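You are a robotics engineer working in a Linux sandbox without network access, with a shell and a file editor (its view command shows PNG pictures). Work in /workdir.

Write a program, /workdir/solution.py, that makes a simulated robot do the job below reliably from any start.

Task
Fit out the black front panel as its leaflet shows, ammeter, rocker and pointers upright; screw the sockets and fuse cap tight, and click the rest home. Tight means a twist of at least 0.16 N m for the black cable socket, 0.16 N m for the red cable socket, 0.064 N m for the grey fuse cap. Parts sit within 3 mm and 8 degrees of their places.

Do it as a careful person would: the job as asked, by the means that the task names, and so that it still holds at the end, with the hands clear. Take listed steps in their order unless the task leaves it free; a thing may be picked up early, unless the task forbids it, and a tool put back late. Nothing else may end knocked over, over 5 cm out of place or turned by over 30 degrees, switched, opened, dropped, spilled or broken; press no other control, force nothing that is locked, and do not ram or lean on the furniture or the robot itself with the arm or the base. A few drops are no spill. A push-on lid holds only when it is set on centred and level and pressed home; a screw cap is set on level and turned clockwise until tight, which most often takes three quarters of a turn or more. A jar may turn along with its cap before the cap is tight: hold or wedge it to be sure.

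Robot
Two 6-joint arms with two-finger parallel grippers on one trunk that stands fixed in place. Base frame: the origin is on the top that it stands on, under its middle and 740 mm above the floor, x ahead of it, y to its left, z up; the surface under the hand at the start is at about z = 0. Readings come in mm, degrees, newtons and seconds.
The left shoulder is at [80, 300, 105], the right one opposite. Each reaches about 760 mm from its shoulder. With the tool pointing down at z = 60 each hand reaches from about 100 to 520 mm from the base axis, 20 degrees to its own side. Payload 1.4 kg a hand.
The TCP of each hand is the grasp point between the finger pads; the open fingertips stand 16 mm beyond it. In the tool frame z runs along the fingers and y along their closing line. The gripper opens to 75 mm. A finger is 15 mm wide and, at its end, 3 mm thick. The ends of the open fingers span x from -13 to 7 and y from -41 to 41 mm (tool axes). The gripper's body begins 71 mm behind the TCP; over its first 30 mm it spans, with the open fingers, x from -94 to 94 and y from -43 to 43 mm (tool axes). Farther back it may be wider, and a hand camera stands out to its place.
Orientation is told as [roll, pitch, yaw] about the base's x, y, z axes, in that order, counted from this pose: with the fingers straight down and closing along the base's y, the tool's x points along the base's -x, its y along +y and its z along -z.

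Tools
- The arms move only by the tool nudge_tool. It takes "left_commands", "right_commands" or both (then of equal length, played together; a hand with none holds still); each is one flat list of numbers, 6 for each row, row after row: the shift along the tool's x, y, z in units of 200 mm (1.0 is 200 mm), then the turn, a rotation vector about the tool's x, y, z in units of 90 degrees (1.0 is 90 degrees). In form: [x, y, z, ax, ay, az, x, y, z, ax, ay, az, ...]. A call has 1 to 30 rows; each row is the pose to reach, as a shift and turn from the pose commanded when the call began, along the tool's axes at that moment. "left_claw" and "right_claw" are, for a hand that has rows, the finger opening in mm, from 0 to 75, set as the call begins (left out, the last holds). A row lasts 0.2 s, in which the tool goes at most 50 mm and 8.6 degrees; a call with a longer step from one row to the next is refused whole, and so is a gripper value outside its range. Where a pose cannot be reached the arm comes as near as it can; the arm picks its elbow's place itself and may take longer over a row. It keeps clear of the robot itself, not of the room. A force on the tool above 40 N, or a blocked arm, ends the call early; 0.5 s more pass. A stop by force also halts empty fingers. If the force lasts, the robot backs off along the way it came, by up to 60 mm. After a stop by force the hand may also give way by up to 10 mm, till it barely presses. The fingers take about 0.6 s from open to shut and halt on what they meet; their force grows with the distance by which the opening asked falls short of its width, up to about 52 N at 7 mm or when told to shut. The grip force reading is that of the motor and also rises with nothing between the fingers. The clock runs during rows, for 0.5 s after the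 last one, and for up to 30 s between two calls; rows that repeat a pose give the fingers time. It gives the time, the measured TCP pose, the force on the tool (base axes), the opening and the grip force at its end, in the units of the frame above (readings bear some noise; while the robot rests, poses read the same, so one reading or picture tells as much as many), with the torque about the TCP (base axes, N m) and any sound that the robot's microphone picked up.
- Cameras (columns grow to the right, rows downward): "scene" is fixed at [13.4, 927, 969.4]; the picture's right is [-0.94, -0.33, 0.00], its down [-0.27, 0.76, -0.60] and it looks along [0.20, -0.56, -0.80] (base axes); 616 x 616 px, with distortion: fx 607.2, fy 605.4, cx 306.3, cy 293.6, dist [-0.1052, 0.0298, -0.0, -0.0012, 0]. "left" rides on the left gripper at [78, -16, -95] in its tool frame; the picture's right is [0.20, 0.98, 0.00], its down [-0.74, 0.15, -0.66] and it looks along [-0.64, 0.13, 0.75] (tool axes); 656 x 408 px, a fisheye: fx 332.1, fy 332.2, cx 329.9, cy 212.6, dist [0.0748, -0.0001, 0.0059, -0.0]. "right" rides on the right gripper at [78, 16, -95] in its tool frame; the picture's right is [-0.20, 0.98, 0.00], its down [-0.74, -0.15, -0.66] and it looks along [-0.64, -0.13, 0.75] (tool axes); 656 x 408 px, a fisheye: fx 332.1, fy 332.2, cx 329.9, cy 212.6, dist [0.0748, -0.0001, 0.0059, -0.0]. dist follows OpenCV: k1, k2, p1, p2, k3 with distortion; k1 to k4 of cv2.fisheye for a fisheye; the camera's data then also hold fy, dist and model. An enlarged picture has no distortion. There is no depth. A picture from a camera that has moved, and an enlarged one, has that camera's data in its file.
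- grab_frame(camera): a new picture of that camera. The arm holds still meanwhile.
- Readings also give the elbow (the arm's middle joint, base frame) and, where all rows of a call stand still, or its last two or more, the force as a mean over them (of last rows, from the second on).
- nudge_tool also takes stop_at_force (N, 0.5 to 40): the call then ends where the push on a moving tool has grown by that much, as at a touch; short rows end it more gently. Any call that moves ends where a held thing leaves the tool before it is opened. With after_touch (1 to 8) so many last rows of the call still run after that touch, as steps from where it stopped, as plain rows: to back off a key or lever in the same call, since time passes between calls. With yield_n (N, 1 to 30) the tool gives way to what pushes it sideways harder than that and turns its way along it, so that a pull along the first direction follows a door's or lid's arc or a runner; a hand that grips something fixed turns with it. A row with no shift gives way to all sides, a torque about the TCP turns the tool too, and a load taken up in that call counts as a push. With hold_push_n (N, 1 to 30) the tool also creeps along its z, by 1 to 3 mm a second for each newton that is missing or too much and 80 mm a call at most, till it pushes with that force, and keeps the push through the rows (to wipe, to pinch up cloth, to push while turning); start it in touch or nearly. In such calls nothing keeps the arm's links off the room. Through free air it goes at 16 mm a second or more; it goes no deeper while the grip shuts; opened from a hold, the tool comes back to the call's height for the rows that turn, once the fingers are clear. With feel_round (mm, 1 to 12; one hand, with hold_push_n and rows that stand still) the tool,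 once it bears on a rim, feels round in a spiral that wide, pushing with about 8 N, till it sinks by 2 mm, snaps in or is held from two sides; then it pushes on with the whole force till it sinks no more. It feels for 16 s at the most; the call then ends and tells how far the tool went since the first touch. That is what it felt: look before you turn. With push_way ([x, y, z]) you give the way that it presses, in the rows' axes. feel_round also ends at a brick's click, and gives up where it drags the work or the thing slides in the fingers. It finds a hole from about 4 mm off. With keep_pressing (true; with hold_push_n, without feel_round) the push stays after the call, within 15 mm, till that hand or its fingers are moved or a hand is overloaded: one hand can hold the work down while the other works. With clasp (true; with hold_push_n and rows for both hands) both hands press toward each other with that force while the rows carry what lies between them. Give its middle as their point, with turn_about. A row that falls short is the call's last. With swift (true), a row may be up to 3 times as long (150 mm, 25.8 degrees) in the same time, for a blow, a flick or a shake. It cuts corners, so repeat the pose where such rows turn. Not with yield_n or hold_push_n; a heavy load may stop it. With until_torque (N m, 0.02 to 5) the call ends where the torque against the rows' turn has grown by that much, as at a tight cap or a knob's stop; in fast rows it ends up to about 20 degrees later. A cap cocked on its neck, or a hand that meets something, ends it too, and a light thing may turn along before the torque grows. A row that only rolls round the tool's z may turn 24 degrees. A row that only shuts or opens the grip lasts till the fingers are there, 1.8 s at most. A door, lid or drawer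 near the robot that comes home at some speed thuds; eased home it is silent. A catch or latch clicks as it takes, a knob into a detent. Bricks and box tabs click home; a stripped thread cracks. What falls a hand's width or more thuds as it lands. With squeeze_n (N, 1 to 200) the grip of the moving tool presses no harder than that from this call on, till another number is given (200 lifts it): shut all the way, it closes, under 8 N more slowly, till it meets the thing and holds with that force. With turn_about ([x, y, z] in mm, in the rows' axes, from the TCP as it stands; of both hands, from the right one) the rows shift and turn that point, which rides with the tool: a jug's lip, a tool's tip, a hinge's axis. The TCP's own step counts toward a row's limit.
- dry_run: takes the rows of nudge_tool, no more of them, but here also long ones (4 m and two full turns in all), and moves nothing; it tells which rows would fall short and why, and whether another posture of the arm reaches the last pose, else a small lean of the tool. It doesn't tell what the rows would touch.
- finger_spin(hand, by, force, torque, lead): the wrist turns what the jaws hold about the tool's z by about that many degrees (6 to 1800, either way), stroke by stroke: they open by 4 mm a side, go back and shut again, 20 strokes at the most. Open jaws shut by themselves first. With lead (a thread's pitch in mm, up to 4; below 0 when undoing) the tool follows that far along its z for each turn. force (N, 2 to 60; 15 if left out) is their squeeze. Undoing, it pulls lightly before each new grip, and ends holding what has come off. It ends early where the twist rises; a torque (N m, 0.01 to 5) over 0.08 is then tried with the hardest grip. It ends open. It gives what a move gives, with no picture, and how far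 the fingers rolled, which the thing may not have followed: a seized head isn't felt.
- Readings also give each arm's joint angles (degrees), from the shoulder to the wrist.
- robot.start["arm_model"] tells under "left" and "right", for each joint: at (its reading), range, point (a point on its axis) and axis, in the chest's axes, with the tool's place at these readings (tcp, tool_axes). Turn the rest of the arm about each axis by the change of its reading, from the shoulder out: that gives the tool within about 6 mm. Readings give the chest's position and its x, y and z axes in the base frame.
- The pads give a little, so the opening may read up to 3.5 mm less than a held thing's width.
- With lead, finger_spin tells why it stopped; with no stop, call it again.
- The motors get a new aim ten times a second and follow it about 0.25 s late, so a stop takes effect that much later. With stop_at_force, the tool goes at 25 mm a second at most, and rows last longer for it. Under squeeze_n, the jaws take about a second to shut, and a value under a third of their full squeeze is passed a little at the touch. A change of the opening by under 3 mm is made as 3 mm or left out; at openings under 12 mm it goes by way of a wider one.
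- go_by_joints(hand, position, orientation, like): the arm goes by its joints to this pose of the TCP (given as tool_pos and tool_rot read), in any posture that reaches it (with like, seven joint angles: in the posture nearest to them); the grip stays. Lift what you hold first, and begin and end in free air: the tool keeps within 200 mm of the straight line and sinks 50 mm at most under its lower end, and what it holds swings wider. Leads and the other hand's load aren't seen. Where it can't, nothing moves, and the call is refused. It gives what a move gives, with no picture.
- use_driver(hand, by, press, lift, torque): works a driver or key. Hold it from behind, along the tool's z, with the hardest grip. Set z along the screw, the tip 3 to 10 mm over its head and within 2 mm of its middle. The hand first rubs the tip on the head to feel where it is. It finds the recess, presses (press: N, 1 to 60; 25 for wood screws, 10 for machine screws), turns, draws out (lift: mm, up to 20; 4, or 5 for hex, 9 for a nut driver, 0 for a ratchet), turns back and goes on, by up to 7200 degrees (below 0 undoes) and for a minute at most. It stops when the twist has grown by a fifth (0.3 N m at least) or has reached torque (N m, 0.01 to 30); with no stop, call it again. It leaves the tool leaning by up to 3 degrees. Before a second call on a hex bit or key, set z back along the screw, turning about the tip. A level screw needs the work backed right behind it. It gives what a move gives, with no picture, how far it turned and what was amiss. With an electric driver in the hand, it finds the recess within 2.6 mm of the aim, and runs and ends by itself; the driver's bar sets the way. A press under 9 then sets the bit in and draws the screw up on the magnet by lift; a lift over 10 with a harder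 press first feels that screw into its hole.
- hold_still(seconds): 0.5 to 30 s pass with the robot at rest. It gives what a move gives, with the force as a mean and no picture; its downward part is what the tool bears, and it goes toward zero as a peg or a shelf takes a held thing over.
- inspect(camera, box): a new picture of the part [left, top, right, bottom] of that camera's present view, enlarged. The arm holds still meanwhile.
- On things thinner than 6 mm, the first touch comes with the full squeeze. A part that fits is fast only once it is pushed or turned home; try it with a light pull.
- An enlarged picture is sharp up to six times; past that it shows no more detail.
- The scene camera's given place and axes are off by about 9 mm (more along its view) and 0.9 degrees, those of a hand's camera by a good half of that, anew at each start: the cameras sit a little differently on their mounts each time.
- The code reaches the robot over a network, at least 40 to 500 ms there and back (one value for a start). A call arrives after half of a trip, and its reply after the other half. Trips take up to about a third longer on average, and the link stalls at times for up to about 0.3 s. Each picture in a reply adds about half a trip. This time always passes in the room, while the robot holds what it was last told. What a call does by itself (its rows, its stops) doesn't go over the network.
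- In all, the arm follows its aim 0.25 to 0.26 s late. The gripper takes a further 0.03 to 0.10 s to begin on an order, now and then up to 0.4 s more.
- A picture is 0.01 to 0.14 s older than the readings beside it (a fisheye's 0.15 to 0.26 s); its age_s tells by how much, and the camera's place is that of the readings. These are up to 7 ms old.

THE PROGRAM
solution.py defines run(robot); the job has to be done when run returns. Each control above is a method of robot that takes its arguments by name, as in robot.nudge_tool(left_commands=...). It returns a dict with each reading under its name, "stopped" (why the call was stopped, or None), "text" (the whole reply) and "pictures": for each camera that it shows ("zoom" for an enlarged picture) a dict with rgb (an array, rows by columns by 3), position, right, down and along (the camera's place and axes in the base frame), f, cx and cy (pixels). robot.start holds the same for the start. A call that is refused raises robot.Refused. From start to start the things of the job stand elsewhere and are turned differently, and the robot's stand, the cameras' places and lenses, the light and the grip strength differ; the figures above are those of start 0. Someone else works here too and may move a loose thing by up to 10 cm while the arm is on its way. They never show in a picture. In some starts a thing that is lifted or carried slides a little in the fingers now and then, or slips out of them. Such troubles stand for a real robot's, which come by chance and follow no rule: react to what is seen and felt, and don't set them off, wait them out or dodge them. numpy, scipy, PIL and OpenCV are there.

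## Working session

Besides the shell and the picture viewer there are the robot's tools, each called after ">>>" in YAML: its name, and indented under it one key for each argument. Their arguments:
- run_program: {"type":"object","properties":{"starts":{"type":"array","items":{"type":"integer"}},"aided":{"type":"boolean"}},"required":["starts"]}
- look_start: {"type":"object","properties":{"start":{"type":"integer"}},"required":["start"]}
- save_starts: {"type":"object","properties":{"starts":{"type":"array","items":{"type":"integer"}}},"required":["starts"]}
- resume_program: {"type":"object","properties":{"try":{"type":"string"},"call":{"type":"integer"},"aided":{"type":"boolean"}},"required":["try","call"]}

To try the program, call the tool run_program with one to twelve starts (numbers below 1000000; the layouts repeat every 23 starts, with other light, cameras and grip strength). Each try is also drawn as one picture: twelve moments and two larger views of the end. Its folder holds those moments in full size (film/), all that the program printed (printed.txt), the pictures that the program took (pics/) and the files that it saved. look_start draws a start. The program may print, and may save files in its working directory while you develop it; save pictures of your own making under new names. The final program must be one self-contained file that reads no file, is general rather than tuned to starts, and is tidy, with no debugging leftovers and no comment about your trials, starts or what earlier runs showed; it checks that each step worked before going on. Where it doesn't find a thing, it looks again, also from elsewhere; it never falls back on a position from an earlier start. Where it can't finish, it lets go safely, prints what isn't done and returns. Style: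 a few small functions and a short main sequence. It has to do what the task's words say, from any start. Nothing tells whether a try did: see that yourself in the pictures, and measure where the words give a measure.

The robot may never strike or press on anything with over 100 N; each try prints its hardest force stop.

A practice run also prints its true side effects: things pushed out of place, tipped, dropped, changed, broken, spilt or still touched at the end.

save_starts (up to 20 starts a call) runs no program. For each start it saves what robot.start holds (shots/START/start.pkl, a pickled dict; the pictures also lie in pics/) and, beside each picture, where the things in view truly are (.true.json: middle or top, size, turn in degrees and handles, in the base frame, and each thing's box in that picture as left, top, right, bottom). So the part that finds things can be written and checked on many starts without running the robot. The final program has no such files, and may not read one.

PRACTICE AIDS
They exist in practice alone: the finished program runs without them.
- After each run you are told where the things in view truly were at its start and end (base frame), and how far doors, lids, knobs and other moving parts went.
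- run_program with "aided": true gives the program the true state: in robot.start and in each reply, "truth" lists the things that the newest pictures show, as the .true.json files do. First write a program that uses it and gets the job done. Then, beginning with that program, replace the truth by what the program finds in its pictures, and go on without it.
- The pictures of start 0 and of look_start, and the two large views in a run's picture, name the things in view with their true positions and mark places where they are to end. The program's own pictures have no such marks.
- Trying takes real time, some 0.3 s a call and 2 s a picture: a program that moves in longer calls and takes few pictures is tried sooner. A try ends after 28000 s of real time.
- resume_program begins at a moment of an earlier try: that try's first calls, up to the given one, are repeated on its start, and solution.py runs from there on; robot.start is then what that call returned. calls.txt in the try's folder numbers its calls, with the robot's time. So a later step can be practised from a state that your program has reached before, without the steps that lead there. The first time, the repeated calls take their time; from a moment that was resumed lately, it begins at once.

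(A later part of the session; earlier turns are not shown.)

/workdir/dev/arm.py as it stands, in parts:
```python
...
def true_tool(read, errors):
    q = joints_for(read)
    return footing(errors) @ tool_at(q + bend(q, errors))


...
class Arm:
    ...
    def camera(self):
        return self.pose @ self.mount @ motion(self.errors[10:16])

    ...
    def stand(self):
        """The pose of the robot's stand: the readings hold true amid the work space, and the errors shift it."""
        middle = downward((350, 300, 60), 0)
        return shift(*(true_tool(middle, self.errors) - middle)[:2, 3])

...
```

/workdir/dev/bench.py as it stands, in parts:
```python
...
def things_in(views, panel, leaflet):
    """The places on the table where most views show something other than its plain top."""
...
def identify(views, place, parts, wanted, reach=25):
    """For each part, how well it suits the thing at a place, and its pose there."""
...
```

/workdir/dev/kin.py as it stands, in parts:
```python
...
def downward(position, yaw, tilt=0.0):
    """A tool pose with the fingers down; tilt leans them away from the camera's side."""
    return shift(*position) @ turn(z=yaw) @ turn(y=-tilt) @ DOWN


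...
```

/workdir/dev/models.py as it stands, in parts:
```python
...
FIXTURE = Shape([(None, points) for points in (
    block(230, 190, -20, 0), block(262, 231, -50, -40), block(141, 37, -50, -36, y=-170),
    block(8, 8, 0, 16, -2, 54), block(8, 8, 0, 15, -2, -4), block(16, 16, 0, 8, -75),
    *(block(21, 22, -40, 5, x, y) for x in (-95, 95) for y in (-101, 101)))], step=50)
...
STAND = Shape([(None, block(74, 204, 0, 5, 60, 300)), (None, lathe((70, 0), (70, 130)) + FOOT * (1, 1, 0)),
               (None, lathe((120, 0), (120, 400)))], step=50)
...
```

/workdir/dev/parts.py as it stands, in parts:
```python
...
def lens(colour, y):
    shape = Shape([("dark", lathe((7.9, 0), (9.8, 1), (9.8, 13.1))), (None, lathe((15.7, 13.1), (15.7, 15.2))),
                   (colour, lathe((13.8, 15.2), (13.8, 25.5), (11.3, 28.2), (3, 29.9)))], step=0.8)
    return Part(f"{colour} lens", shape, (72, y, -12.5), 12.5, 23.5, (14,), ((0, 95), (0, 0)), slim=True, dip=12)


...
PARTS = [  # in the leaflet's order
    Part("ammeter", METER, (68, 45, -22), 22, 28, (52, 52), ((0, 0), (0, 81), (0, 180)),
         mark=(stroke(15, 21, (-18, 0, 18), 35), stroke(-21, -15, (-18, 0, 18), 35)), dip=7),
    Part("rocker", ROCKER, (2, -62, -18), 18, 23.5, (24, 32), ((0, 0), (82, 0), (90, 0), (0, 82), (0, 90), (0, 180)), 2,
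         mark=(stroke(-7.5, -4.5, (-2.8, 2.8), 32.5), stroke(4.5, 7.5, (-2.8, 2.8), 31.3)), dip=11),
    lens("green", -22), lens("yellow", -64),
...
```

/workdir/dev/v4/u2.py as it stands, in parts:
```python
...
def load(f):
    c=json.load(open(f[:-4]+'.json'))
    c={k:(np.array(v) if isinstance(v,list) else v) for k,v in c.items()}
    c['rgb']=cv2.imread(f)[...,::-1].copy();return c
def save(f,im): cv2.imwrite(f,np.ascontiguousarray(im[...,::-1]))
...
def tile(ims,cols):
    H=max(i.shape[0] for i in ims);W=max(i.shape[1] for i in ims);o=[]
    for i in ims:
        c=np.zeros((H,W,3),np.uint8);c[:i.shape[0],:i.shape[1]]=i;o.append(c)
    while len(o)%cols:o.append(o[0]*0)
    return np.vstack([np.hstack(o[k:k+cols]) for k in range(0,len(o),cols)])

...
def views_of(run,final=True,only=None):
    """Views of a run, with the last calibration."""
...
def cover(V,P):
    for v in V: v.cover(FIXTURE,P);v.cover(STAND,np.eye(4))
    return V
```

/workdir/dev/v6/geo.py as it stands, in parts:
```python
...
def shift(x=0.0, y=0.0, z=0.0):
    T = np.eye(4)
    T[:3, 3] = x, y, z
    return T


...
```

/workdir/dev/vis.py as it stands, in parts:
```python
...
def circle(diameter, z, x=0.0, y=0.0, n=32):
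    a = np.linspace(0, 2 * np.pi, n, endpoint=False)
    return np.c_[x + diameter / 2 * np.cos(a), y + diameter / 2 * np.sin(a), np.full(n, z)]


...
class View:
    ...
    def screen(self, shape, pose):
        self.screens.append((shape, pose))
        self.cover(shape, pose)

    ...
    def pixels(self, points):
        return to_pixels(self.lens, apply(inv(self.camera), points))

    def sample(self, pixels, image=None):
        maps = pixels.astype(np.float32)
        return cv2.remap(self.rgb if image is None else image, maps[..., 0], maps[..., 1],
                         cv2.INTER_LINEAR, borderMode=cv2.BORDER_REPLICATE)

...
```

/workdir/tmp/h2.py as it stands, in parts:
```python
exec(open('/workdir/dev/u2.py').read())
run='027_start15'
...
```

```bash
cd /workdir; cat dev/u2.py; cat tmp/pic.py; grep -n "guess\|leaflet\|PANEL" runs/029_start18/log.txt | head -24 | cut -c1-160; ls runs/029_start18 | head -30; ls runs/029_start18/pics | head -40
```

```text
import pickle,json,glob,sys,time
for f in ('geo','kin','vis','models'): exec(open(f'/workdir/dev/{f}.py').read())
np.set_printoptions(precision=2,suppress=True,linewidth=170)
def campose(c):
    T=np.eye(4);T[:3,:3]=Rotation.from_matrix(np.array([c['right'],c['down'],c['along']]).T).as_matrix();T[:3,3]=c['position'];return T
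def toolpose(r):
    T=shift(*r['left_tool_pos']);T[:3,:3]=Rotation.from_euler('xyz',r['left_tool_rot'],degrees=True).as_matrix()@np.diag([-1.,1,-1]);return T
def load(f):
    c=json.load(open(f[:-4]+'.json'))
    c={k:(np.array(v) if isinstance(v,list) else v) for k,v in c.items()}
    c['rgb']=cv2.imread(f)[...,::-1].copy();return c
def save(f,im): cv2.imwrite(f,np.ascontiguousarray(im[...,::-1]))
def draw(view,items,s=2,box=None,im=None):
    im=view.lens['rgb'] if im is None else im;o=np.zeros(2)
    if box is not None: im=im[max(box[1],0):box[3],max(box[0],0):box[2]];o=np.maximum(box[:2],0)
    im=cv2.resize(im,None,fx=s,fy=s,interpolation=cv2.INTER_CUBIC)
    for sh,T in items:
        for u in view.edges(sh,T)[1]: cv2.circle(im,tuple(np.round(((u-o+.5)*s-.5)*16).astype(int)),12,(255,0,255),-1,cv2.LINE_AA,4)
    return im
def tile(ims,cols):
    H=max(i.shape[0] for i in ims);W=max(i.shape[1] for i in ims);o=[]
    for i in ims:
        c=np.zeros((H,W,3),np.uint8);c[:i.shape[0],:i.shape[1]]=i;o.append(c)
    while len(o)%cols:o.append(o[0]*0)
    return np.vstack([np.hstack(o[k:k+cols]) for k in range(0,len(o),cols)])

from scipy.spatial import cKDTree
def fit_params(build,x0,sig,reaches=(2,1,.6,.4,.3),step=.02,verbose=True):
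    """build(x)-> list of (view,shape,pose)"""
    x0=np.array(x0,float);x=x0.copy();sig=np.array(sig,float)
    for reach in reaches:
        data=[]
        for v,sh,T in build(x):
            m=match_edges(v,sh,T,reach);p,n,aim,w,spread=m
            u=v.pixels(apply(T,p));data.append((u+n*(aim-(u*n).sum(1))[:,None],n,w,spread))
        def res(x):
            o=[]
            for (v,sh,T),(m,n,w,spread) in zip(build(x),data):
                _,u,a,_=v.edges(sh,T)
                f=lambda n:np.c_[n[:,0]**2-n[:,1]**2,2*n[:,0]*n[:,1]]*15
                _,i=cKDTree(np.c_[u,f(a)]).query(np.c_[m,f(n)]);o.append(((m-u[i])*a[i]).sum(1)*np.sign((a[i]*n).sum(1))/spread)
            return np.concatenate(o)
        w=np.concatenate([d[2] for d in data]);e=res(x)
        J=np.array([np.clip((res(x+step*d)-e)/step,-60,60) for d in np.eye(len(x))]).T;dx=np.zeros(len(x));Pm=np.diag(3/sig**2)
        for _ in range(8):
            t=w/(1+(e+J@dx)**2);dx=-np.linalg.solve((J.T*t)@J+Pm,(J.T*t)@e+Pm@(x-x0))
        x+=dx
    if verbose: print('support',np.mean(w*(abs(e+J@dx)<2)).round(2),'sd',np.sqrt(np.diag(inv((J.T*t)@J+Pm))))
    return x
for f in ('parts','match','arm','panel','bench','plan'): exec(open(f'/workdir/dev/{f}.py').read())
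def note(*a): print(*a)
def views_of(run,final=True,only=None):
    """Views of a run, with the last calibration."""
    recs=pickle.load(open(f'/workdir/runs/{run}/recs.pkl','rb'))
    files=[f for f in sorted(glob.glob(f'/workdir/runs/{run}/pics/*.png'),key=lambda f:int(f.split('/')[-1].split('_')[0])) if not f.split('/')[-1].startswith('000')]
    files=files[:len(recs)]
    V=[];E=np.r_[recs[-1]['errors'],-2,0,0][:19]
    for r,f in zip(recs,files):
        if only is not None and r['n'] not in only: continue
        lens=dict(r['lens'],rgb=cv2.imread(f)[...,::-1].copy())
        cam,pose=r['camera'],r['pose']
        if final:
            M=inv(pose)@cam@inv(motion(r['errors'][10:16]));pose=true_tool(r['read'],E);cam=pose@M@motion(E[10:16])
        v=View(lens,cam,[(FINGERS[s],pose@shift(y=s*r['width']/2)) for s in FINGERS]);v.tag=r['tag'];v.n=r['n'];v.pose=pose;v.file=f;v.width=r['width'];V.append(v)
    return V
def rect(v,P,z,xr,yr,s=2):
    xs=np.arange(xr[1],xr[0],-1/s);ys=np.arange(yr[1],yr[0],-1/s)
    c=apply(P,np.stack(np.meshgrid(xs,ys,[z],indexing='ij'),-1).reshape(-1,3))
    u=v.pixels(c).reshape(len(xs),-1,2).astype(np.float32)
    im=cv2.remap(v.lens['rgb'],u[...,0],u[...,1],cv2.INTER_CUBIC)
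    for x in range(-1000,1000,50):
        i=int((xr[1]-x)*s);j=int((yr[1]-x)*s)
        if 0<=i<im.shape[0]: im[i,::4]=(255,0,255);cv2.putText(im,str(x),(0,i),0,.35,(255,255,0))
        if 0<=j<im.shape[1]: im[::4,j]=(255,0,255);cv2.putText(im,str(x),(j,10),0,.35,(255,255,0))
    return im
NAMES=dict(zip([p.name for p in PARTS],['ammeter','mains rocker','green lamp lens','yellow lamp lens','black cable socket','red cable socket','panel fuse','grey fuse cap','red pointer knob','blue pointer knob']))
LAY=pickle.load(open('/workdir/tmp/layouts.pkl','rb'))
def cover(V,P):
    for v in V: v.cover(FIXTURE,P);v.cover(STAND,np.eye(4))
    return V
import pickle,glob,sys
def pic(run,n):
    recs=pickle.load(open(f'/workdir/runs/{run}/recs.pkl','rb'))
    files=sorted([f for f in glob.glob(f'/workdir/runs/{run}/pics/*.png') if not f.split('/')[-1].startswith('000')],key=lambda f:int(f.split('/')[-1].split('_')[0]))
    if len(files)!=len(recs): print('mismatch',len(files),len(recs),file=sys.stderr)
    return files[[r['n'] for r in recs].index(n)]
if __name__=='__main__':
    print(*[pic(sys.argv[1],int(n)) for n in sys.argv[2:]])
25:[   85] PANEL [372.49 356.8   50.     0.     0.     0.52] [ 0.   -0.14 -0.03  0.14  1.57 -3.94  0.04  0.04  0.47  0.31  3.64  0.76 -7.6  -0.15  0.1   0.1  -1
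44:[  172] leaflet [138.  54. -50.   0.   0.  -0.]
45:[  182] guess red knob 0.61 [456.3  585.84  10.6 ] 1.0 112.54
46:[  182] guess black socket 0.6 [199.49 418.99  16.3 ] 1.0 0.0
47:[  182] guess blue knob 0.57 [182.93 303.71  10.6 ] 1.0 155.39
48:[  182] guess green lens 0.5 [501.62 154.79   7.84] -0.09 -120.0
49:[  182] guess yellow lens 0.49 [493.29 104.3    7.84] -0.09 105.0
50:[  182] guess rocker 0.48 [509.68  35.91  11.71] 0.14 45.0
51:[  182] guess ammeter 0.4 [371.1 553.8  17.3] 1.0 -30.0
52:[  182] guess red socket 0.39 [261.14 216.57  16.3 ] 1.0 0.0
53:[  182] guess fuse 0.19 [476.44 235.3   19.  ] 1.0 0.0
121:[  374] guess rocker 0.22 [ -3.53 355.69  11.71] 0.14 -45.0
122:[  374] guess fuse cap 0.21 [514.97  24.52   9.7 ] 1.0 0.0
147:[  525] leaflet [138.  54. -50.   0.   0.  -0.]
156:[  609] guess red knob 0.61 [454.65 585.52  10.6 ] 1.0 112.82
157:[  609] guess black socket 0.6 [199.48 418.93  16.3 ] 1.0 0.0
158:[  609] guess blue knob 0.57 [182.92 303.71  10.6 ] 1.0 154.73
159:[  609] guess rocker 0.51 [467.11   5.14  12.  ] 0.0 45.0
160:[  609] guess green lens 0.5 [501.62 154.77   7.84] -0.09 -120.0
161:[  609] guess yellow lens 0.47 [493.44 105.54   7.84] -0.09 105.0
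162:[  609] guess red socket 0.39 [261.1  216.61  16.3 ] 1.0 0.0
163:[  609] guess fuse 0.19 [474.78 236.38  19.  ] 1.0 0.0
782:[ 2660] guess fuse cap 0.17 [457.78   4.91   9.7 ] 1.0 0.0
786:[ 2665] guess fuse cap 0.16 [479.38 240.72   9.7 ] 1.0 0.0
calls.pkl
calls.txt
film
film.png
log.txt
pics
printed.txt
recs.pkl
s036_ammeter.png
s038_ammeter.png
s044_ammeter.png
s046_ammeter.png
s066_ammeter.png
s068_rocker.png
s070_rocker.png
s106_rocker.png
s108_rocker.png
s116_rocker.png
s124_rocker.png
s128_rocker.png
s133_rocker.png
s143_rocker.png
s146_rocker.png
s151_rocker.png
s154_rocker.png
s173_rocker.png
s175_greenlens.png
s177_greenlens.png
s185_greenlens.png
s195_greenlens.png
000_left.json
000_left.png
000_right.json
000_right.png
000_scene.json
000_scene.png
002_left.json
002_left.png
005_left.json
005_left.png
007_left.json
007_left.png
010_left.json
010_left.png
012_left.json
012_left.png
015_left.json
015_left.png
017_left.json
017_left.png
020_left.json
020_left.png
023_left.json
023_left.png
025_left.json
025_left.png
028_left.json
028_left.png
030_left.json
030_left.png
033_left.json
033_left.png
036_left.json
036_left.png
038_left.json
038_left.png
041_left.json
041_left.png
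044_left.json
044_left.png
```

```bash
cd /workdir; cat dev/geo.py dev/kin.py dev/vis.py dev/models.py
```

```text
import re
from contextlib import suppress
from dataclasses import dataclass
from itertools import groupby, product

import cv2
import numpy as np
from numpy.linalg import inv, norm
from scipy.ndimage import gaussian_filter1d, grey_opening
from scipy.optimize import least_squares
from scipy.spatial import ConvexHull
from scipy.spatial.transform import Rotation

# ---------------------------------------------------------------- poses (4x4, mm, degrees)


def shift(x=0.0, y=0.0, z=0.0):
    T = np.eye(4)
    T[:3, 3] = x, y, z
    return T


def turn(x=0.0, y=0.0, z=0.0):
    T = np.eye(4)
    T[:3, :3] = cv2.Rodrigues(np.radians([float(x), y, z]))[0]
    return T


def motion(v):
    return shift(*v[:3]) @ turn(*v[3:])


def upright(x, y, yaw, z=0.0):
    return shift(x, y, z) @ turn(z=yaw)


def six(T):
    """The shift and rotation vector of a pose; the inverse of motion()."""
    return np.r_[T[:3, 3], Rotation.from_matrix(T[:3, :3]).as_rotvec(degrees=True)]


def apply(T, points):
    return np.asarray(points, float) @ T[:3, :3].T + T[:3, 3]


def heading(v):
    return np.degrees(np.arctan2(v[1], v[0]))


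def wrap(angle):
    return (angle + 180) % 360 - 180


# ---------------------------------------------------------------- the left arm's kinematics

FOOT = np.array([60.0, 300.0, 105.0])
# Each joint: its offset from the joint before, its axis, its reading in the straight posture.
JOINTS = [(FOOT, (0, 0, -1), 0), ((20, 0, 0), (0, 1, 0), 0), ((0, 0, 264), (0, 1, 0), 90),
          ((245, 0, 60), (0, 1, 0), 0), ((74, 0, 0), (0, 0, 1), 90), ((0, 0, 0), (-1, 0, 0), 0)]
LOWEST, HIGHEST = np.array([-148, -88, 16, -88, 2, -118]), np.array([173, 118, 175, 88, 178, 118])
STIFFNESS = np.array([80, 80, 80, 10, 10, 10])  # N m per radian
TOOL = shift(166.3, 0, -44) @ turn(y=90)
DOWN = turn(y=180)


def links(q):
    frames, T = [], np.eye(4)
    for (offset, axis, straight), angle in zip(JOINTS, q):
        T = T @ shift(*offset) @ turn(*np.multiply(axis, angle - straight))
        frames.append(T)
    return frames


def tool_at(q):
    return links(q)[-1] @ TOOL


def joints_for(T):
    """The joint angles for a tool pose (elbow up); the arm stretches toward one that is out of reach."""
    wrist = (T @ inv(TOOL))[:3, 3] - FOOT
    swing = heading(wrist)
    wrist, z = apply(turn(z=-swing), [wrist, T[:3, 2]])
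    pitch = np.radians(90 + wrap(heading((z[0], -z[2])) - 90))
    out, up = wrist[0] - 20 - 74 * np.cos(pitch), wrist[2] + 74 * np.sin(pitch)
    span = np.hypot(out, up)
    cosine = (span ** 2 + 264 ** 2 - 245 ** 2 - 60 ** 2) / (2 * span * 264)
    lean = np.arctan2(out, up) - np.arccos(np.clip(cosine, -1, 1))
    fore = np.arctan2(264 * np.cos(lean) - up, out - 264 * np.sin(lean)) + np.arctan2(60, 245)
    q = np.r_[-swing, np.degrees([lean, fore - lean + np.pi / 2, pitch - fore, np.arccos(-z[1])]), 0]
    q[5] = -heading((inv(tool_at(q)) @ T)[:3, 0])
    return q


def slack_of(q):
    """Degrees to the nearest joint limit."""
    return np.minimum(q - LOWEST, HIGHEST - q).min()


def own_room(q, opening):
    """Roughly by how many mm the hand keeps the distance that the robot demands from its upper arm and foot."""
    frames, half = links(q), opening / 2 + 5
    *hand, tip = apply(frames[5] @ TOOL,
                       [(79, -20, -120), (-7, half, -52), (-7, -half, -52), (-36, 0, -73), (-18, 0, -5)])
    hand = apply(inv(frames[1]), hand)
    hand[:, 2] -= np.clip(hand[:, 2], 0, 264)
    tip -= FOOT[0], np.clip(tip[1], FOOT[1] - 70, FOOT[1] + 70), 0
    return min(*norm(hand, axis=1) - (62, 70, 70, 91), norm(tip) - 72)


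def loads(q):
    """The torque of gravity on each joint, in N m."""
    frames = links(q)
    masses = [(mass, apply(T, centre)) for T, mass, centre in zip(
        frames, (0, 1.3, 0.9, 0.46, 0.35, 0.55),
        ((0, 0, 0), (0, 0, 132), (122, 0, 54), (55, 0, 54), (35, 0, 0), (75, 0, 0)))]
    torques = []
    for k, (T, (_, axis, _)) in enumerate(zip(frames, JOINTS)):
        lever = sum(mass * (centre - T[:3, 3]) for mass, centre in masses[k:])
        axis = T[:3, :3] @ axis
        torques.append(0.00981 * (axis[1] * lever[0] - axis[0] * lever[1]))
    return np.array(torques)


def pushing(T, point, force):
    """The aim that makes the soft arm, held at pose T, push on a point with a force."""
    q = joints_for(T)
    torques = [frame[:3, :3] @ axis @ np.cross(point - frame[:3, 3], force) / 1000
               for frame, (_, axis, _) in zip(links(q), JOINTS)]
    return tool_at(q + np.degrees(torques / STIFFNESS))


def downward(position, yaw, tilt=0.0):
    """A tool pose with the fingers down; tilt leans them away from the camera's side."""
    return shift(*position) @ turn(z=yaw) @ turn(y=-tilt) @ DOWN


def read_tool(reply):
    T = shift(*reply["left_tool_pos"])
    T[:3, :3] = Rotation.from_euler("xyz", reply["left_tool_rot"], degrees=True).as_matrix()
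    return T @ DOWN


def read_camera(picture):
    T = shift(*picture["position"])
    axes = np.array([picture["right"], picture["down"], picture["along"]], float).T
    T[:3, :3] = Rotation.from_matrix(axes).as_matrix()
    return T


# ---------------------------------------------------------------- shapes


def circle(diameter, z, x=0.0, y=0.0, n=32):
    a = np.linspace(0, 2 * np.pi, n, endpoint=False)
    return np.c_[x + diameter / 2 * np.cos(a), y + diameter / 2 * np.sin(a), np.full(n, z)]


def oblong(length, width, z, x=0.0, y=0.0):
    return np.array([[x + i * length / 2, y + j * width / 2, z]
                     for i, j in ((1, 1), (-1, 1), (-1, -1), (1, -1))])


def lathe(*rings):
    return np.vstack([circle(*ring) for ring in rings])


def block(length, width, low, high, x=0.0, y=0.0):
    return np.vstack([oblong(length, width, z, x, y) for z in (low, high)])


def trace(a, b, step):
    """Points along the line from a to b, each with the line's direction."""
    n = max(1, round(norm(b - a) / step))
    points = a + np.outer((np.arange(n) + 0.5) / n, b - a)
    return np.c_[points, np.tile((b - a) / norm(b - a), (n, 1))]


class Shape:
    """Coloured convex solids, with outlines and white strokes drawn on faces that look up."""

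    def __init__(self, solids, outlines=(), strokes=(), step=1.5):
        self.solids, self.corners = solids, np.vstack([points for _, points in solids])
        self.middle = (self.corners.min(0) + self.corners.max(0)) / 2
        self.radius = norm(self.corners - self.middle, axis=1).max()
        self.planes, edges = [], []
        for _, points in solids:
            hull = ConvexHull(points)
            self.planes.append(np.unique(hull.equations.round(4), axis=0))
            normal = hull.equations[:, :3]
            for face, k in np.ndindex(*hull.neighbors.shape):
                other = hull.neighbors[face, k]
                bend = normal[face] @ normal[other]
                if other > face and bend < 0.9999:
                    ends = points[np.delete(hull.simplices[face], k)]
                    edges += [[*s, *normal[face], *normal[other], bend < 0.85, 0]
                              for s in trace(*ends, step)]
        sides = [(a, b, 0) for loop in outlines for a, b in zip(loop, np.roll(loop, 1, 0))]
        for a, b, white in sides + [(a, b, 1) for a, b in np.array(strokes, float)]:
            edges += [[*s, 0, 0, 1, 0, 0, 1, 1, white] for s in trace(a, b, step)]
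        self.edges = np.array(edges)

    def hits(self, eye, points, margin=0.0):
        """For each solid, the share of the way from eye to each point at which it is met."""
        found = []
        for planes in self.planes:
            rate = (points - eye) @ planes[:, :3].T + 1e-12
            share = -(planes[:, :3] @ eye + planes[:, 3] - margin) / rate
            enter = np.where(rate < 0, share, 0).max(1)
            found.append(np.where(enter < np.where(rate > 0, share, 9).min(1), enter, np.inf))
        return np.array(found)

    def seen_edges(self, eye):
        e = self.edges
        one, other = (((eye - e[:, :3]) * e[:, k:k + 3]).sum(1) > 0 for k in (6, 9))
        e = e[(one != other) | (one & (e[:, 12] > 0))]
        return e[self.hits(eye, e[:, :3], -0.05).min(0) > 1]


# ---------------------------------------------------------------- pictures


def to_pixels(lens, points):
    """Where points, given in the camera's own axes, appear in its picture."""
    side = norm(points[..., :2], axis=-1, keepdims=True) + 1e-9
    if "dist" in lens:
        angle = np.arctan2(side, points[..., 2:])
        radius = angle * np.polyval([*lens["dist"][3::-1], 1], angle ** 2)
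    else:
        radius = side / np.maximum(points[..., 2:], 1e-3)
    focal = lens["f"], lens.get("fy", lens["f"])
    return points[..., :2] / side * radius * focal + (lens["cx"], lens["cy"])


class View:
    """A picture, the pose of its camera and the (shape, pose) pairs that block its sight."""

    def __init__(self, picture, camera, screens=()):
        self.lens, self.camera, self.screens = picture, camera, []
        self.floor = 0.0  # the height of the top that it looks at
        self.rgb = cv2.GaussianBlur(picture["rgb"].astype(np.float32), (0, 0), 0.7)
        self.clear = np.pad(np.ones(np.subtract(self.rgb.shape[:2], 2), np.float32), 1)
        for shape, pose in screens:
            self.screen(shape, pose)

    def screen(self, shape, pose):
        self.screens.append((shape, pose))
        self.cover(shape, pose)

    def cover(self, shape, pose):
        """Strikes what a shape hides out of the map of clear pixels."""
        for _, points in shape.solids:
            points = apply(inv(self.camera) @ pose, points)
            chords = np.linspace(points[:, None], points[None], 9).reshape(-1, 3)
            chords = chords[chords[:, 2] > 0.2 * norm(chords, axis=1)]
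            if len(chords):
                hull = cv2.convexHull(np.int32(to_pixels(self.lens, chords)))
                cv2.fillConvexPoly(self.clear, hull, 0)
                cv2.polylines(self.clear, [hull], True, 0, int(self.lens["f"] / 60))

    @property
    def table(self):
        """The colour of the table: that of most of the plain, lighter pixels."""
        rgb = self.rgb[::6, ::6][self.clear[::6, ::6] > 0]
        light = rgb.min(1)
        return np.median(rgb[light >= np.percentile(light, 40)], 0)

    def pixels(self, points):
        return to_pixels(self.lens, apply(inv(self.camera), points))

    def sample(self, pixels, image=None):
        maps = pixels.astype(np.float32)
        return cv2.remap(self.rgb if image is None else image, maps[..., 0], maps[..., 1],
                         cv2.INTER_LINEAR, borderMode=cv2.BORDER_REPLICATE)

    def shows(self, points):
        u = self.pixels(points)
        seen = ((u > 3) & (u < np.array(self.rgb.shape[1::-1]) - 4)).all(1)
        for shape, pose in self.screens:
            back = inv(pose)
            seen &= shape.hits(apply(back, self.camera[:3, 3]), apply(back, points), 1.5).min(0) > 1
        return seen

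    def edges(self, shape, pose):
        """Visible edge points of a shape, their pixels, normals and which are white strokes."""
        e = shape.seen_edges((inv(pose) @ self.camera)[:3, 3])
        e = e[self.shows(apply(pose, e[:, :3]))]
        u = self.pixels(apply(pose, e[:, :3]))
        along = self.pixels(apply(pose, e[:, :3] + 0.1 * e[:, 3:6])) - u
        across = along[:, ::-1] * (1, -1) / (norm(along, axis=1, keepdims=True) + 1e-9)
        return e[:, :3], u, across, e[:, 13] > 0

    def scale(self, pose):
        """Pixels to the millimetre at a pose."""
        return self.lens["f"] / norm(pose[:3, 3] - self.camera[:3, 3])


def match_edges(view, shape, pose, reach):
    """Looks across each visible edge, up to reach mm, for where the picture has it."""
    points, u, across, white = view.edges(shape, pose)
    if len(points) < 8:
        return None
    scale = view.scale(pose)
    span = max(reach * scale, 2.0)
    steps = np.arange(-int(2 * span + 3 * scale) - 8, int(2 * span + 3 * scale) + 9) / 2
    profile = np.sqrt(view.sample(u[:, None] + steps[:, None] * across[:, None]) + 10)
    blur = 2 * max(0.8, span / 10)
    strength = norm(gaussian_filter1d(profile, blur, 1, order=1), axis=2) * blur
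    line = gaussian_filter1d(profile.min(2), 2 * max(0.6, 0.4 * scale), 1)
    line -= grey_opening(line, size=(1, int(2 * max(6, 3.5 * scale)) | 1))
    strength[white] = line[white] / 2
    left, peak, right = strength[:, :-2], strength[:, 1:-1], strength[:, 2:]
    steps = steps[1:-1]
    peaks = peak * ((peak >= left) & (peak > right) & (abs(steps) <= span))
    best = np.arange(len(u)), (np.sqrt(peaks) * np.exp(-(steps / span) ** 2)).argmax(1)
    bulge = (right - left)[best] / np.maximum(2 * peak - left - right, 1e-6)[best]
    offset = steps[best[1]] + np.clip(bulge, -1, 1) / 4
    weight = peaks[best] ** 2 / (peaks[best] ** 2 + 0.25 ** 2)
    return points, across, (u * across).sum(1) + offset, weight, max(span / 4, 0.5)


def align(view, shape, start, slack, tries=1500):
    """The pose near start whose white strokes best cover the picture's, by a narrowing search."""
    rng, size = np.random.default_rng(0), view.scale(start)
    grey = np.sqrt(view.rgb.min(2) + 10)
    ground = cv2.morphologyEx(grey, cv2.MORPH_OPEN, np.ones((int(max(6, 4 * size)) | 1,) * 2))
    marks = (grey - ground > 1) & (ground < 0.85 * np.percentile(grey, 95))
    gap = cv2.distanceTransform((~marks).astype(np.uint8), cv2.DIST_L2, 3) / size
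    eye = (inv(start) @ view.camera)[:3, 3]
    for width in (1, 0.5, 0.3, 0.2, 0.12, 0.07, 0.04):
        points, u, _, white = view.edges(shape, start)
        if white.sum() < 8:
            break
        slopes = np.array([view.pixels(apply(start @ motion(probe), points[white])) - u[white]
                           for probe in np.eye(6) * 0.01]) / 0.01
        moves = rng.normal(size=(tries, 6)) * slack * width
        moves[0] = 0
        far = view.sample(u[white] + np.tensordot(moves, slopes, 1), gap)
        start = start @ motion(moves[np.minimum(far, 1 + 5 * width).mean(1).argmin()])
    return start


def fit(view, shape, start, slack, axes=np.eye(4), reaches=(2, 1.3, 0.8, 0.5, 0.4)):
    """Lays a shape onto a picture's edges, near start (slack: six spreads along and about axes).

    Returns its pose and the share of its visible edges that the picture bears out."""
    pivot = shift(*apply(start, shape.middle) - axes[:3, 3]) @ axes
    x, support, local = np.zeros(6), 0.0, inv(pivot) @ start
    for reach in reaches:
        matches = match_edges(view, shape, pivot @ motion(x) @ local, reach)
        if matches is None:
            return start, 0.0
        points, across, aim, weight, spread = matches
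        errors = np.array([(view.pixels(apply(pivot @ motion(x + probe) @ local, points))
                            * across).sum(1) - aim for probe in np.eye(7, 6, -1) * 0.01]) / spread
        error, slope = errors[0], (errors[1:] - errors[0]).T / 0.01
        prior, change = np.diag(10 / np.square(slack)), np.zeros(6)
        for _ in range(6):
            trust = weight / (1 + (error + slope @ change) ** 2)
            change = -np.linalg.solve((slope.T * trust) @ slope + prior,
                                      (slope.T * trust) @ error + prior @ x)
        x += change
        support = np.mean(weight * (abs(error + slope @ change) < 2))
    return pivot @ motion(x) @ local, support
PANEL_TOP = 50.0


def panel_shape():
    dots = [(-2 + r * np.cos(a), y + r * np.sin(a)) for y, r in ((54, 22), (-4, 18))
            for a in np.radians(np.arange(-120, 121, 24))] + [(-103, 60), (-103, -60)]
    strokes = [((x - i, y - j, 0), (x + i, y + j, 0)) for x, y in dots
               for i, j in ((0.1, 0), (0, 0.1))]
    strokes += [((x, -82, 0), (x, 82, 0)) for x in (108.7, -34.8)]
    strokes += [((-28, y, 0), (102, y, 0)) for y in (88.8, -88.8)]
    outlines = [circle(20.3, 0, 72, y, 16) for y in (-22, -64)]
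    return Shape([("dark", block(230, 190, -20, 0))], outlines, strokes, step=4)


def finger_shape(side):
    sections = [(16, -4.5, 7, 0, 3), (-10, -27.5, 7.3, 0.5, 7), (-33, -45, 9, 1, 11),
                (-56, -94, 11, 0, 25), (-80, -94, 11, 0, 27)]
    rings = [[(x, side * y, z) for x in s[:2] for y in s[2:]] for z, *s in sections]
    return Shape([("dark", np.array(a + b, float)) for a, b in zip(rings, rings[1:])])


PANEL = panel_shape()
# The panel with its base, clamps, shafts and fuse holder, and the rack beside it, in the panel's frame.
FIXTURE = Shape([(None, points) for points in (
    block(230, 190, -20, 0), block(262, 231, -50, -40), block(141, 37, -50, -36, y=-170),
    block(8, 8, 0, 16, -2, 54), block(8, 8, 0, 15, -2, -4), block(16, 16, 0, 8, -75),
    *(block(21, 22, -40, 5, x, y) for x in (-95, 95) for y in (-101, 101)))], step=50)
# The left arm's foot and the trunk, in the base frame.
STAND = Shape([(None, block(74, 204, 0, 5, 60, 300)), (None, lathe((70, 0), (70, 130)) + FOOT * (1, 1, 0)),
               (None, lathe((120, 0), (120, 400)))], step=50)
SHOULDER = Shape([(None, lathe((120, 60), (120, 170)) + FOOT * (1, 1, 0))], step=50)
HOLE = Shape([(None, lathe((22, 0), (22, 1)))], step=50)
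FINGERS = {side: finger_shape(side) for side in (1, -1)}
```

```bash
cd /workdir; cat > tmp/q1.py <<'E'
import sys; sys.argv=['x']
exec(open('/workdir/dev/u2.py').read())
run='029_start18'
recs=pickle.load(open(f'runs/{run}/recs.pkl','rb'))
print([r['n'] for r in recs][:14])
ns=[r['n'] for r in recs if 11<r['n']<34]
V=views_of(run,final=False,only=ns)
ims=[]
for v in V:
    im=v.lens['rgb'].copy()
    u=v.pixels(np.array([[120,423,10.]]))[0]
    cv2.circle(im,tuple(np.int32(u)),22,(255,0,255),1)
    cv2.putText(im,str(v.n),(5,20),0,.6,(255,0,0),2)
    ims.append(cv2.resize(im,None,fx=.75,fy=.75,interpolation=cv2.INTER_AREA))
save('tmp/o.png',tile(ims,3))
E
python3 tmp/q1.py; cat dev/arm.py dev/panel.py
```

```text
[2, 4, 6, 8, 10, 12, 14, 16, 18, 20, 22, 24, 26, 28]
# ---------------------------------------------------------------- the arm

# What the readings miss: joint offsets (6), sag (4), the camera's seat (6), the foot's seat (3).
USUAL_ERRORS = np.r_[np.zeros(6), 0.04, 0.04, 0.55, 0.4, np.zeros(9)]
ERROR_SPREADS = np.r_[0.01, 0.5, 0.5, 3, 3, 3, 0.04, 0.04, 0.25, 0.25,
                      6, 6, 6, 0.3, 0.3, 0.3, 2, 0.3, 0.3]
CAMERA = np.array([78, -16, -95])
CRUISE = 140
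ROW = np.array([200, 200, 200, 90, 90, 90])


class Mishap(Exception):
    """A step did not go as it should."""


class Lost(Mishap):
    """A thing is nowhere to be seen."""


def bend(q, errors):
    return errors[:6] + np.r_[0, errors[6:10], 0] * loads(q)


def footing(errors):
    return motion([0, 0, *errors[16:], 0])


def true_tool(read, errors):
    q = joints_for(read)
    return footing(errors) @ tool_at(q + bend(q, errors))


def line(a, b, step=45.0, angle=7.5, least=0):
    """Poses from a (left out) straight to b."""
    v = six(inv(a) @ b)
    n = int(max(norm(v[:3]) / step, norm(v[3:]) / angle, least)) + 1
    return [a @ motion(v * k / n) for k in range(1, n + 1)]


def path(stops, *steps):
    return [T for a, b in zip(stops, stops[1:]) for T in line(a, b, *steps)]


def raised(T, fence=np.inf):
    """The joint angles of a pose at cruising height, over T or as near as reach and a fence allow."""
    up = shift(z=max(CRUISE - T[2, 3], 0)) @ T
    out = np.r_[T[:2, 3] - FOOT[:2], 0]
    for share in np.linspace(0, 1, 11):
        pose = shift(*out * share * (300 / norm(out) - 1)) @ up
        q = joints_for(pose)
        if 30 < q[2] < 150 and pose[0, 3] < fence and (norm(out) > 200 or share > 0.35):
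            break
    return np.clip(q, LOWEST + 5, HIGHEST - 5)


def gaze(target, distance, lean=0, side=0, spin=0):
    """A tool pose with the target in the camera's clear view, nearer or leaning more if need be."""
    for nearer, more in np.ndindex(12, 8):
        T = shift(*target) @ turn(z=heading(target - FOOT)) @ turn(y=-lean - 3 * more)
        aim = CAMERA + max(distance - 12 * nearer, 170) * np.array([-0.4, 0.1, 0.91])
        T = T @ turn(x=side) @ turn(z=spin) @ DOWN @ shift(*-aim)
        q = joints_for(T)
        if slack_of(q) > 5 and q[1] > -48:
            return T
    return tool_at(raised(downward(target, heading(target - FOOT))))


class Arm:
    """The left arm, addressed by where its fingers truly are."""

    def __init__(self, robot):
        self.robot, self.errors, self.sightings, self.snaps = robot, USUAL_ERRORS, [], 0
        self.fence = np.inf  # the hand cruises on the near side of this x
        self.lens = robot.start["pictures"]["left"]
        self.mount = inv(read_tool(robot.start)) @ read_camera(self.lens)
        self.heed(robot.start)

    def heed(self, reply):
        self.reply, self.width = reply, reply["left_width"]
        self.read = self.sent = read_tool(reply)
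        self.snaps += len(re.findall("heard:.*(?:snap|click)", reply["text"]))
        return reply

    @property
    def pose(self):
        return true_tool(self.read, self.errors)

    @property
    def aim(self):
        """Where the tool would be if nothing held it up."""
        return true_tool(self.sent, self.errors)

    @property
    def camera(self):
        return self.pose @ self.mount @ motion(self.errors[10:16])

    @property
    def stand(self):
        """The pose of the robot's stand: the readings hold true amid the work space, and the errors shift it."""
        middle = downward((350, 300, 60), 0)
        return shift(*(true_tool(middle, self.errors) - middle)[:2, 3])

    def orders(self, poses):
        """The poses to ask for so that the tool truly gets to the given ones."""
        joints = [joints_for(inv(footing(self.errors)) @ T) for T in poses]
        return [tool_at(np.clip(q - bend(q, self.errors), LOWEST + 1, HIGHEST - 1)) for q in joints]

    def rows(self, orders):
        return np.ravel([six(inv(self.sent) @ T) / ROW for T in orders]).tolist()

    def follow(self, poses, touching=False, **options):
        """Runs through poses and tells whether it stopped early, as asked.

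        In touch the soft arm lags behind its aim, which is then kept."""
        orders = self.orders(poses)
        while orders:
            steps = path([self.sent, *orders], 49, 8.5)
            steps, orders = steps[:30], steps[30:]
            try:
                stop = self.heed(self.robot.nudge_tool(left_commands=self.rows(steps), **options))["stopped"]
            except self.robot.Refused as refusal:
                raise Mishap(refusal) from refusal
            if stop and "asked" in stop:
                return True
            if stop:
                raise Mishap(stop)
            if touching:
                self.sent = steps[-1]
        return False

    def slide(self, *stops, step=5, **options):
        """Goes slowly through poses, in touch with something."""
        self.follow(path([self.aim, *stops], step, 3) + [stops[-1]], True, **options)

    def grip(self, opening, **options):
        self.follow([self.aim] * 3, True, left_claw=float(min(opening, 75)), **options)

    def move(self, goal, within=np.inf, step=25):
        """Goes straight to a pose, then trims what the soft joints leave over."""
        lag = np.eye(4)
        for limit in (16, 10, 5):
            swing = abs(joints_for(goal) - joints_for(self.aim))[:3].max()
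            self.follow(line(self.aim, goal, step, least=int(swing / 3)) + [goal])
            gap, lag = norm(self.pose[:3, 3] - goal[:3, 3]), inv(self.pose) @ goal @ lag
            if gap < within:
                return
            if gap > limit:
                self.sent = self.read @ lag
                raise Mishap("the hand is held up")

    def travel(self, goal, **options):
        """Goes up to cruising height, across and down to a pose."""
        stops = [joints_for(self.aim), raised(self.aim, self.fence), raised(goal, self.fence), joints_for(goal)]
        joints = [q for a, b in zip(stops, stops[1:]) for q in np.linspace(a, b, int(abs(b - a).max() / 5) + 2)[1:]]
        self.follow([*map(tool_at, joints), goal], **options)

    def can_reach(self, opening, *poses):
        """Asks the robot about a way down through poses near its own body, where it would stop short."""
        if all(norm(T[:2, 3] - FOOT[:2]) > 230 and norm(T[:2, 3]) > 260 for T in poses):
            return True
        if abs(self.width - opening) > 3:
            self.grip(opening)
        orders = self.orders([tool_at(raised(poses[0], self.fence)), *poses])
        return not re.search("row [2-9]", self.robot.dry_run(left_commands=self.rows(orders))["text"])

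    def look(self, target=None, radius=45):
        """The hand camera's whole view, or an enlarged one of a ball round the target."""
        if target is None:
            picture = self.robot.grab_frame(camera="left")["pictures"]["left"]
        else:
            point, size = apply(inv(self.camera), target), np.array(self.lens["rgb"].shape[1::-1])
            half = np.clip(self.lens["f"] * radius / norm(point), 55, 200)
            middle = np.clip(to_pixels(self.lens, point), half, size - half)
            box = [int(v) for v in (*(middle - half), *(middle + half))]
            picture = self.robot.inspect(camera="left", box=box)["pictures"]["zoom"]
        self.read = read_camera(picture) @ inv(self.mount)
        fingers = [(FINGERS[side], self.pose @ shift(y=side * self.width / 2)) for side in FINGERS]
        return View(picture, self.camera, fingers)

    def calibrate(self, panel):
        """Fits the arm's errors to all sightings of the panel and returns the panel's pose."""
        def misfit(x):
            errors, back = x[3:], inv(upright(*x[:3], PANEL_TOP))
            mount = self.mount @ motion(errors[10:16])
            gaps = [six(inv(seen) @ back @ true_tool(read, errors) @ mount)
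                    for read, seen in self.sightings]
            return np.r_[np.ravel(np.array(gaps) / (0.6, 0.6, 0.5, 0.15, 0.15, 0.15)),
                         (errors - USUAL_ERRORS) / ERROR_SPREADS]

        start = np.r_[panel[:2, 3], heading(panel[:, 0]), self.errors]
        x = least_squares(misfit, start, loss="soft_l1", ftol=1e-4).x
        self.errors = x[3:]
        return upright(*x[:3], PANEL_TOP)
# ---------------------------------------------------------------- the panel

PANEL_VIEWS = [(290, 10, 0, 0), (200, 0, 0, 0), (210, 0, -20, 75), (210, 25, 5, 90),
               (250, 10, 20, 30), (200, 0, 15, -70), (220, 25, -10, -80), (240, 25, -15, 0)]


def darkest_patch(view):
    """Where a dark slab of the panel's size lies on the lighter table."""
    xs, ys = np.arange(0, 700, 4.0), np.arange(0, 800, 4.0)
    cells = np.stack(np.meshgrid(xs, ys, [PANEL_TOP], indexing="ij"), -1).reshape(-1, 3)
    seen = view.shows(cells).reshape(len(xs), -1)
    grey = view.sample(view.pixels(cells).reshape(len(xs), -1, 2)).max(2)
    dark = np.where(grey < 0.62 * np.percentile(grey[seen], 75), 1.0, -1.0) * seen
    inner, outer = (cv2.boxFilter(dark, -1, size, normalize=False) for size in ((47, 57), (67, 77)))
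    score = (2 * inner - outer) * np.outer(abs(xs - 330) < 130, abs(ys - 400) < 200)
    i, j = np.unravel_index(score.argmax(), dark.shape)
    return shift(xs[i], ys[j], PANEL_TOP)


def sight_panel(arm, view, guess, doubt):
    """Fits the panel near a guess that may be off by doubt mm; a good fit counts as a sighting."""
    rng, best = np.random.default_rng(0), (guess, 0.0)
    for k in range(1 + int(doubt / 2)):
        start = guess @ shift(*rng.normal(size=2) * doubt * min(k, 1))
        start = align(view, PANEL, start, doubt * np.array([1, 1, 0.4, 0.17, 0.17, 0.17]))
        found = fit(view, PANEL, start, (30, 30, 20, 6, 6, 6), reaches=(3, 2, 1.5, 1, 0.5, 0.5))
        best = max(best, found, key=lambda pair: pair[1])
        if best[1] > 0.72:
            break
    note("panel", six(best[0]), best[1], k)
    if best[1] < 0.6:
        return None
    arm.sightings.append((arm.read, inv(best[0]) @ view.camera))
    return best[0]


def find_panel(arm):
    """Finds the panel, and calibrates the arm by looking at it from several sides."""
    panel, middle = None, np.array([330, 400, PANEL_TOP])
    for stance in PANEL_VIEWS * 2:
        arm.travel(gaze(middle, *stance), left_claw=75)
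        view = arm.look()
        guess = darkest_patch(view) if panel is None else panel
        seen = sight_panel(arm, view, guess, 16 / (1 + len(arm.sightings)))
        if seen is not None:
            panel = arm.calibrate(seen)
            middle = panel[:3, 3]
        if len(arm.sightings) == len(PANEL_VIEWS):
            break
    if len(arm.sightings) < 4:
        raise Lost("the panel is not to be found")
    return panel
```

View /workdir/tmp/o.png

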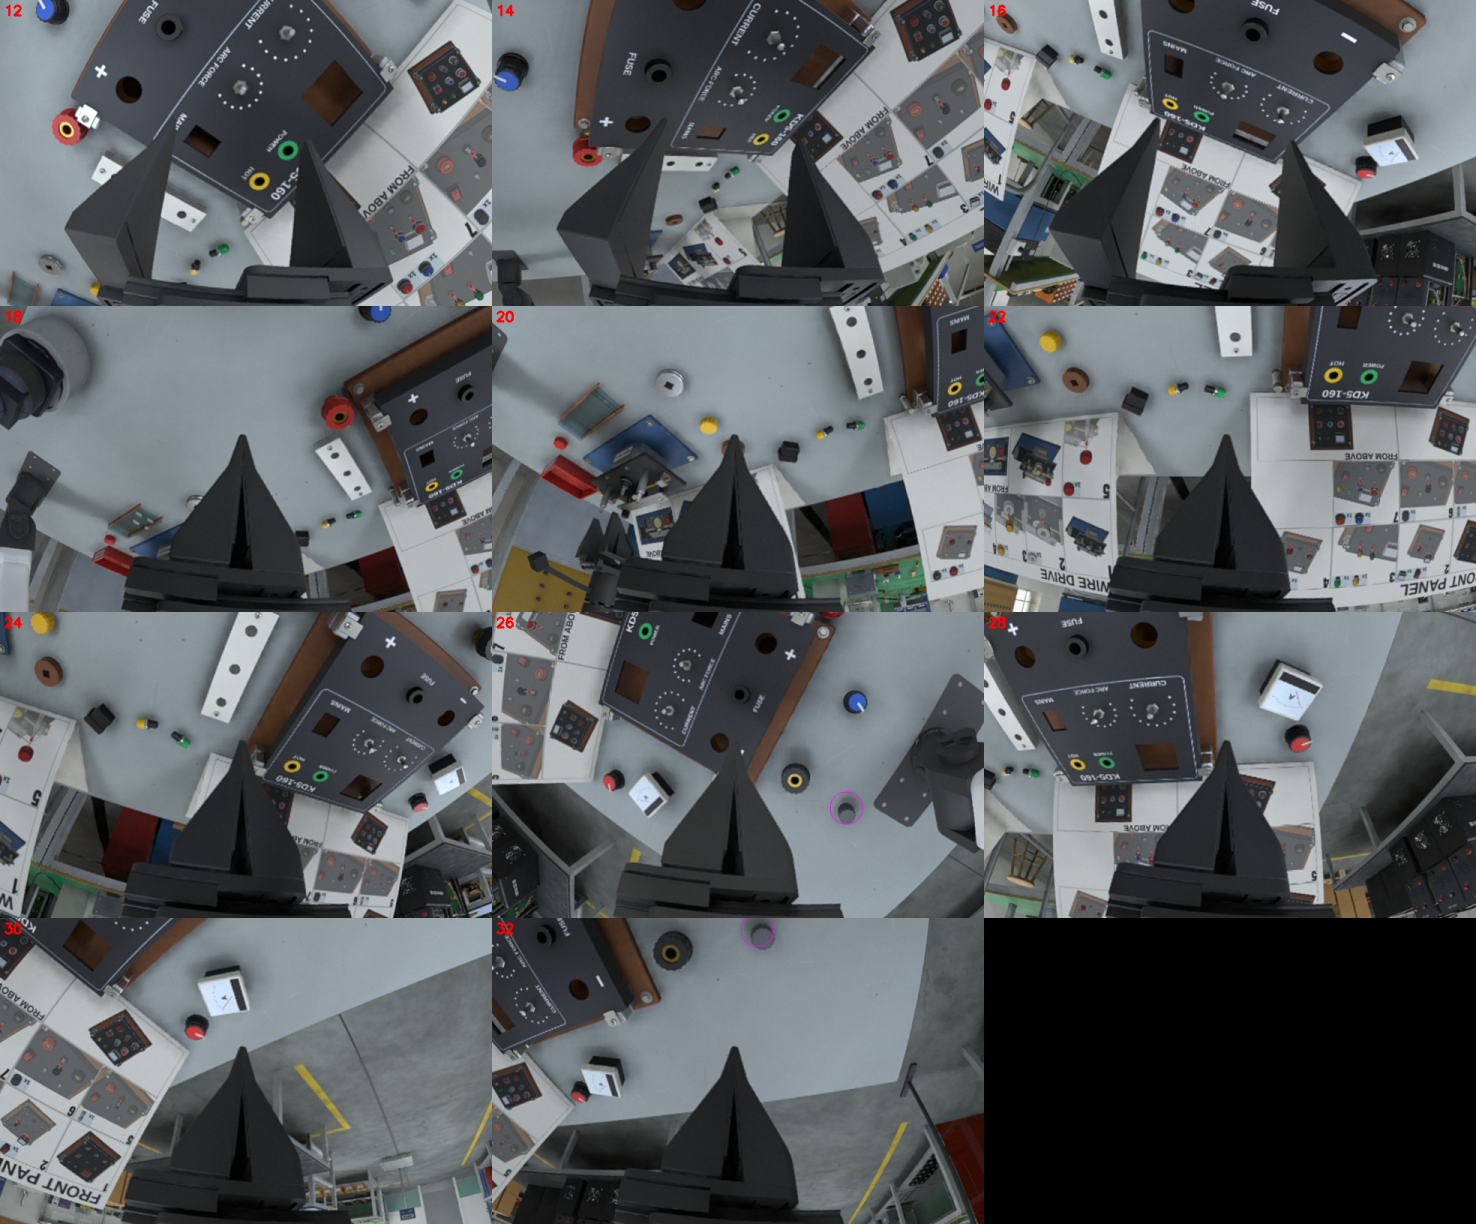

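```bash
cd /workdir; cat > tmp/q2.py <<'E'
import sys; sys.argv=['x']
exec(open('/workdir/dev/u2.py').read())
run='029_start18'
recs=pickle.load(open(f'runs/{run}/recs.pkl','rb'))
st=pickle.load(open(sorted(glob.glob(f'runs/{run}/state*.pkl'))[0],'rb'))
P=st['panel'];E=st['errors']
middle=downward((350,300,60),0);stand=shift(*(true_tool(middle,E)-middle)[:2,3]);print(stand[:3,3])
V=views_of(run,final=False,only=list(range(17,35)))
for v in V: v.cover(STAND,stand); v.screen(FIXTURE,P)
th=things_in(V,P,st['leaflet']);print(np.round(th))
ims=[]
for v in V:
    u=v.pixels(np.array([[120,423,10.]]))[0]
    print(v.n,u,v.sample(u[None,None],v.clear), norm(v.camera[:3,3]-(120,423,10)))
    if v.n in (26,32,34):
        im=(v.lens['rgb']*(0.5+0.5*v.clear[...,None])).astype(np.uint8);ims.append(im)
place=min(th,key=lambda p:norm(p[:2]-(120,423)));print(place)
for s,p,T in identify(V,np.array([120,423,12.]),PARTS,None): print(p.name,round(s,2),p.middle(T))
save('tmp/o.png',tile(ims,2))
E
python3 tmp/q2.py
```

```text
[-2.23  7.8   0.  ]
[[  20.  368.   12.]
 [  20.  572.   12.]
 [ 120.  428.   12.]
 [ 140.  264.   12.]
 [ 140.  384.   12.]
 [ 152.  664.   12.]
 [ 184.  304.   12.]
 [ 196.  416.   12.]
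 [ 200.  668.   12.]
 [ 244. -152.   12.]
 [ 260.  740.   12.]
 [ 260.  768.   12.]
 [ 264.  708.   12.]
 [ 276.  216.   12.]
 [ 276.  664.   12.]
 [ 280.  -40.   12.]
 [ 288. -152.   12.]
 [ 304.  -52.   12.]
 [ 304.  -28.   12.]
 [ 308.  480.   12.]
 [ 336. -116.   12.]
 [ 340.  160.   12.]
 [ 360.  532.   12.]
 [ 360.  816.   12.]
 [ 380.  224.   12.]
 [ 380.  588.   12.]
 [ 388.  160.   12.]
 [ 392. -164.   12.]
 [ 392.  -48.   12.]
 [ 436.  816.   12.]
 [ 440. -112.   12.]
 [ 448.  584.   12.]
 [ 452.  -28.   12.]
 [ 464. -180.   12.]
 [ 468.  -52.   12.]
 [ 484.  108.   12.]
 [ 488. -148.   12.]
 [ 492.  156.   12.]
 [ 496.  224.   12.]
 [ 496.  492.   12.]
 [ 496.  520.   12.]
 [ 508.   36.   12.]
 [ 524. -168.   12.]
 [ 524.  -28.   12.]
 [ 528.  192.   12.]
 [ 536.  632.   12.]
 [ 600.  676.   12.]
 [ 612.    8.   12.]
 [ 640.  672.   12.]
 [ 676.    4.   12.]]
18 [ 607.81 -155.64] [[0.]] 312.0057535929914
20 [ 704.03 -355.02] [[0.]] 400.4306830362098
22 [ 725.04 -346.34] [[0.]] 379.287041354584
24 [706.44 -29.99] [[0.]] 387.2816759269148
26 [472.59 261.57] [[1.]] 337.87060942795176
28 [ 206.44 -269.11] [[0.]] 277.6722131824696
30 [ 502.52 -218.78] [[0.]] 296.2278484246597
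32 [353.05  16.77] [[1.]] 251.40193360055238
34 [537.27  45.91] [[1.]] 272.4622584053305
[120. 428.  12.]
ammeter 0.08 [104.7  404.66  17.3 ]
rocker 0.07 [115.88 420.86  16.52]
rocker 0.06 [113.3  417.36  11.71]
yellow lens 0.08 [115.62 408.88   7.84]
black socket 0.06 [116.47 418.82  16.3 ]
fuse 0.09 [119.16 428.88  19.  ]
fuse cap 0.27 [116.16 428.64   9.7 ]
```

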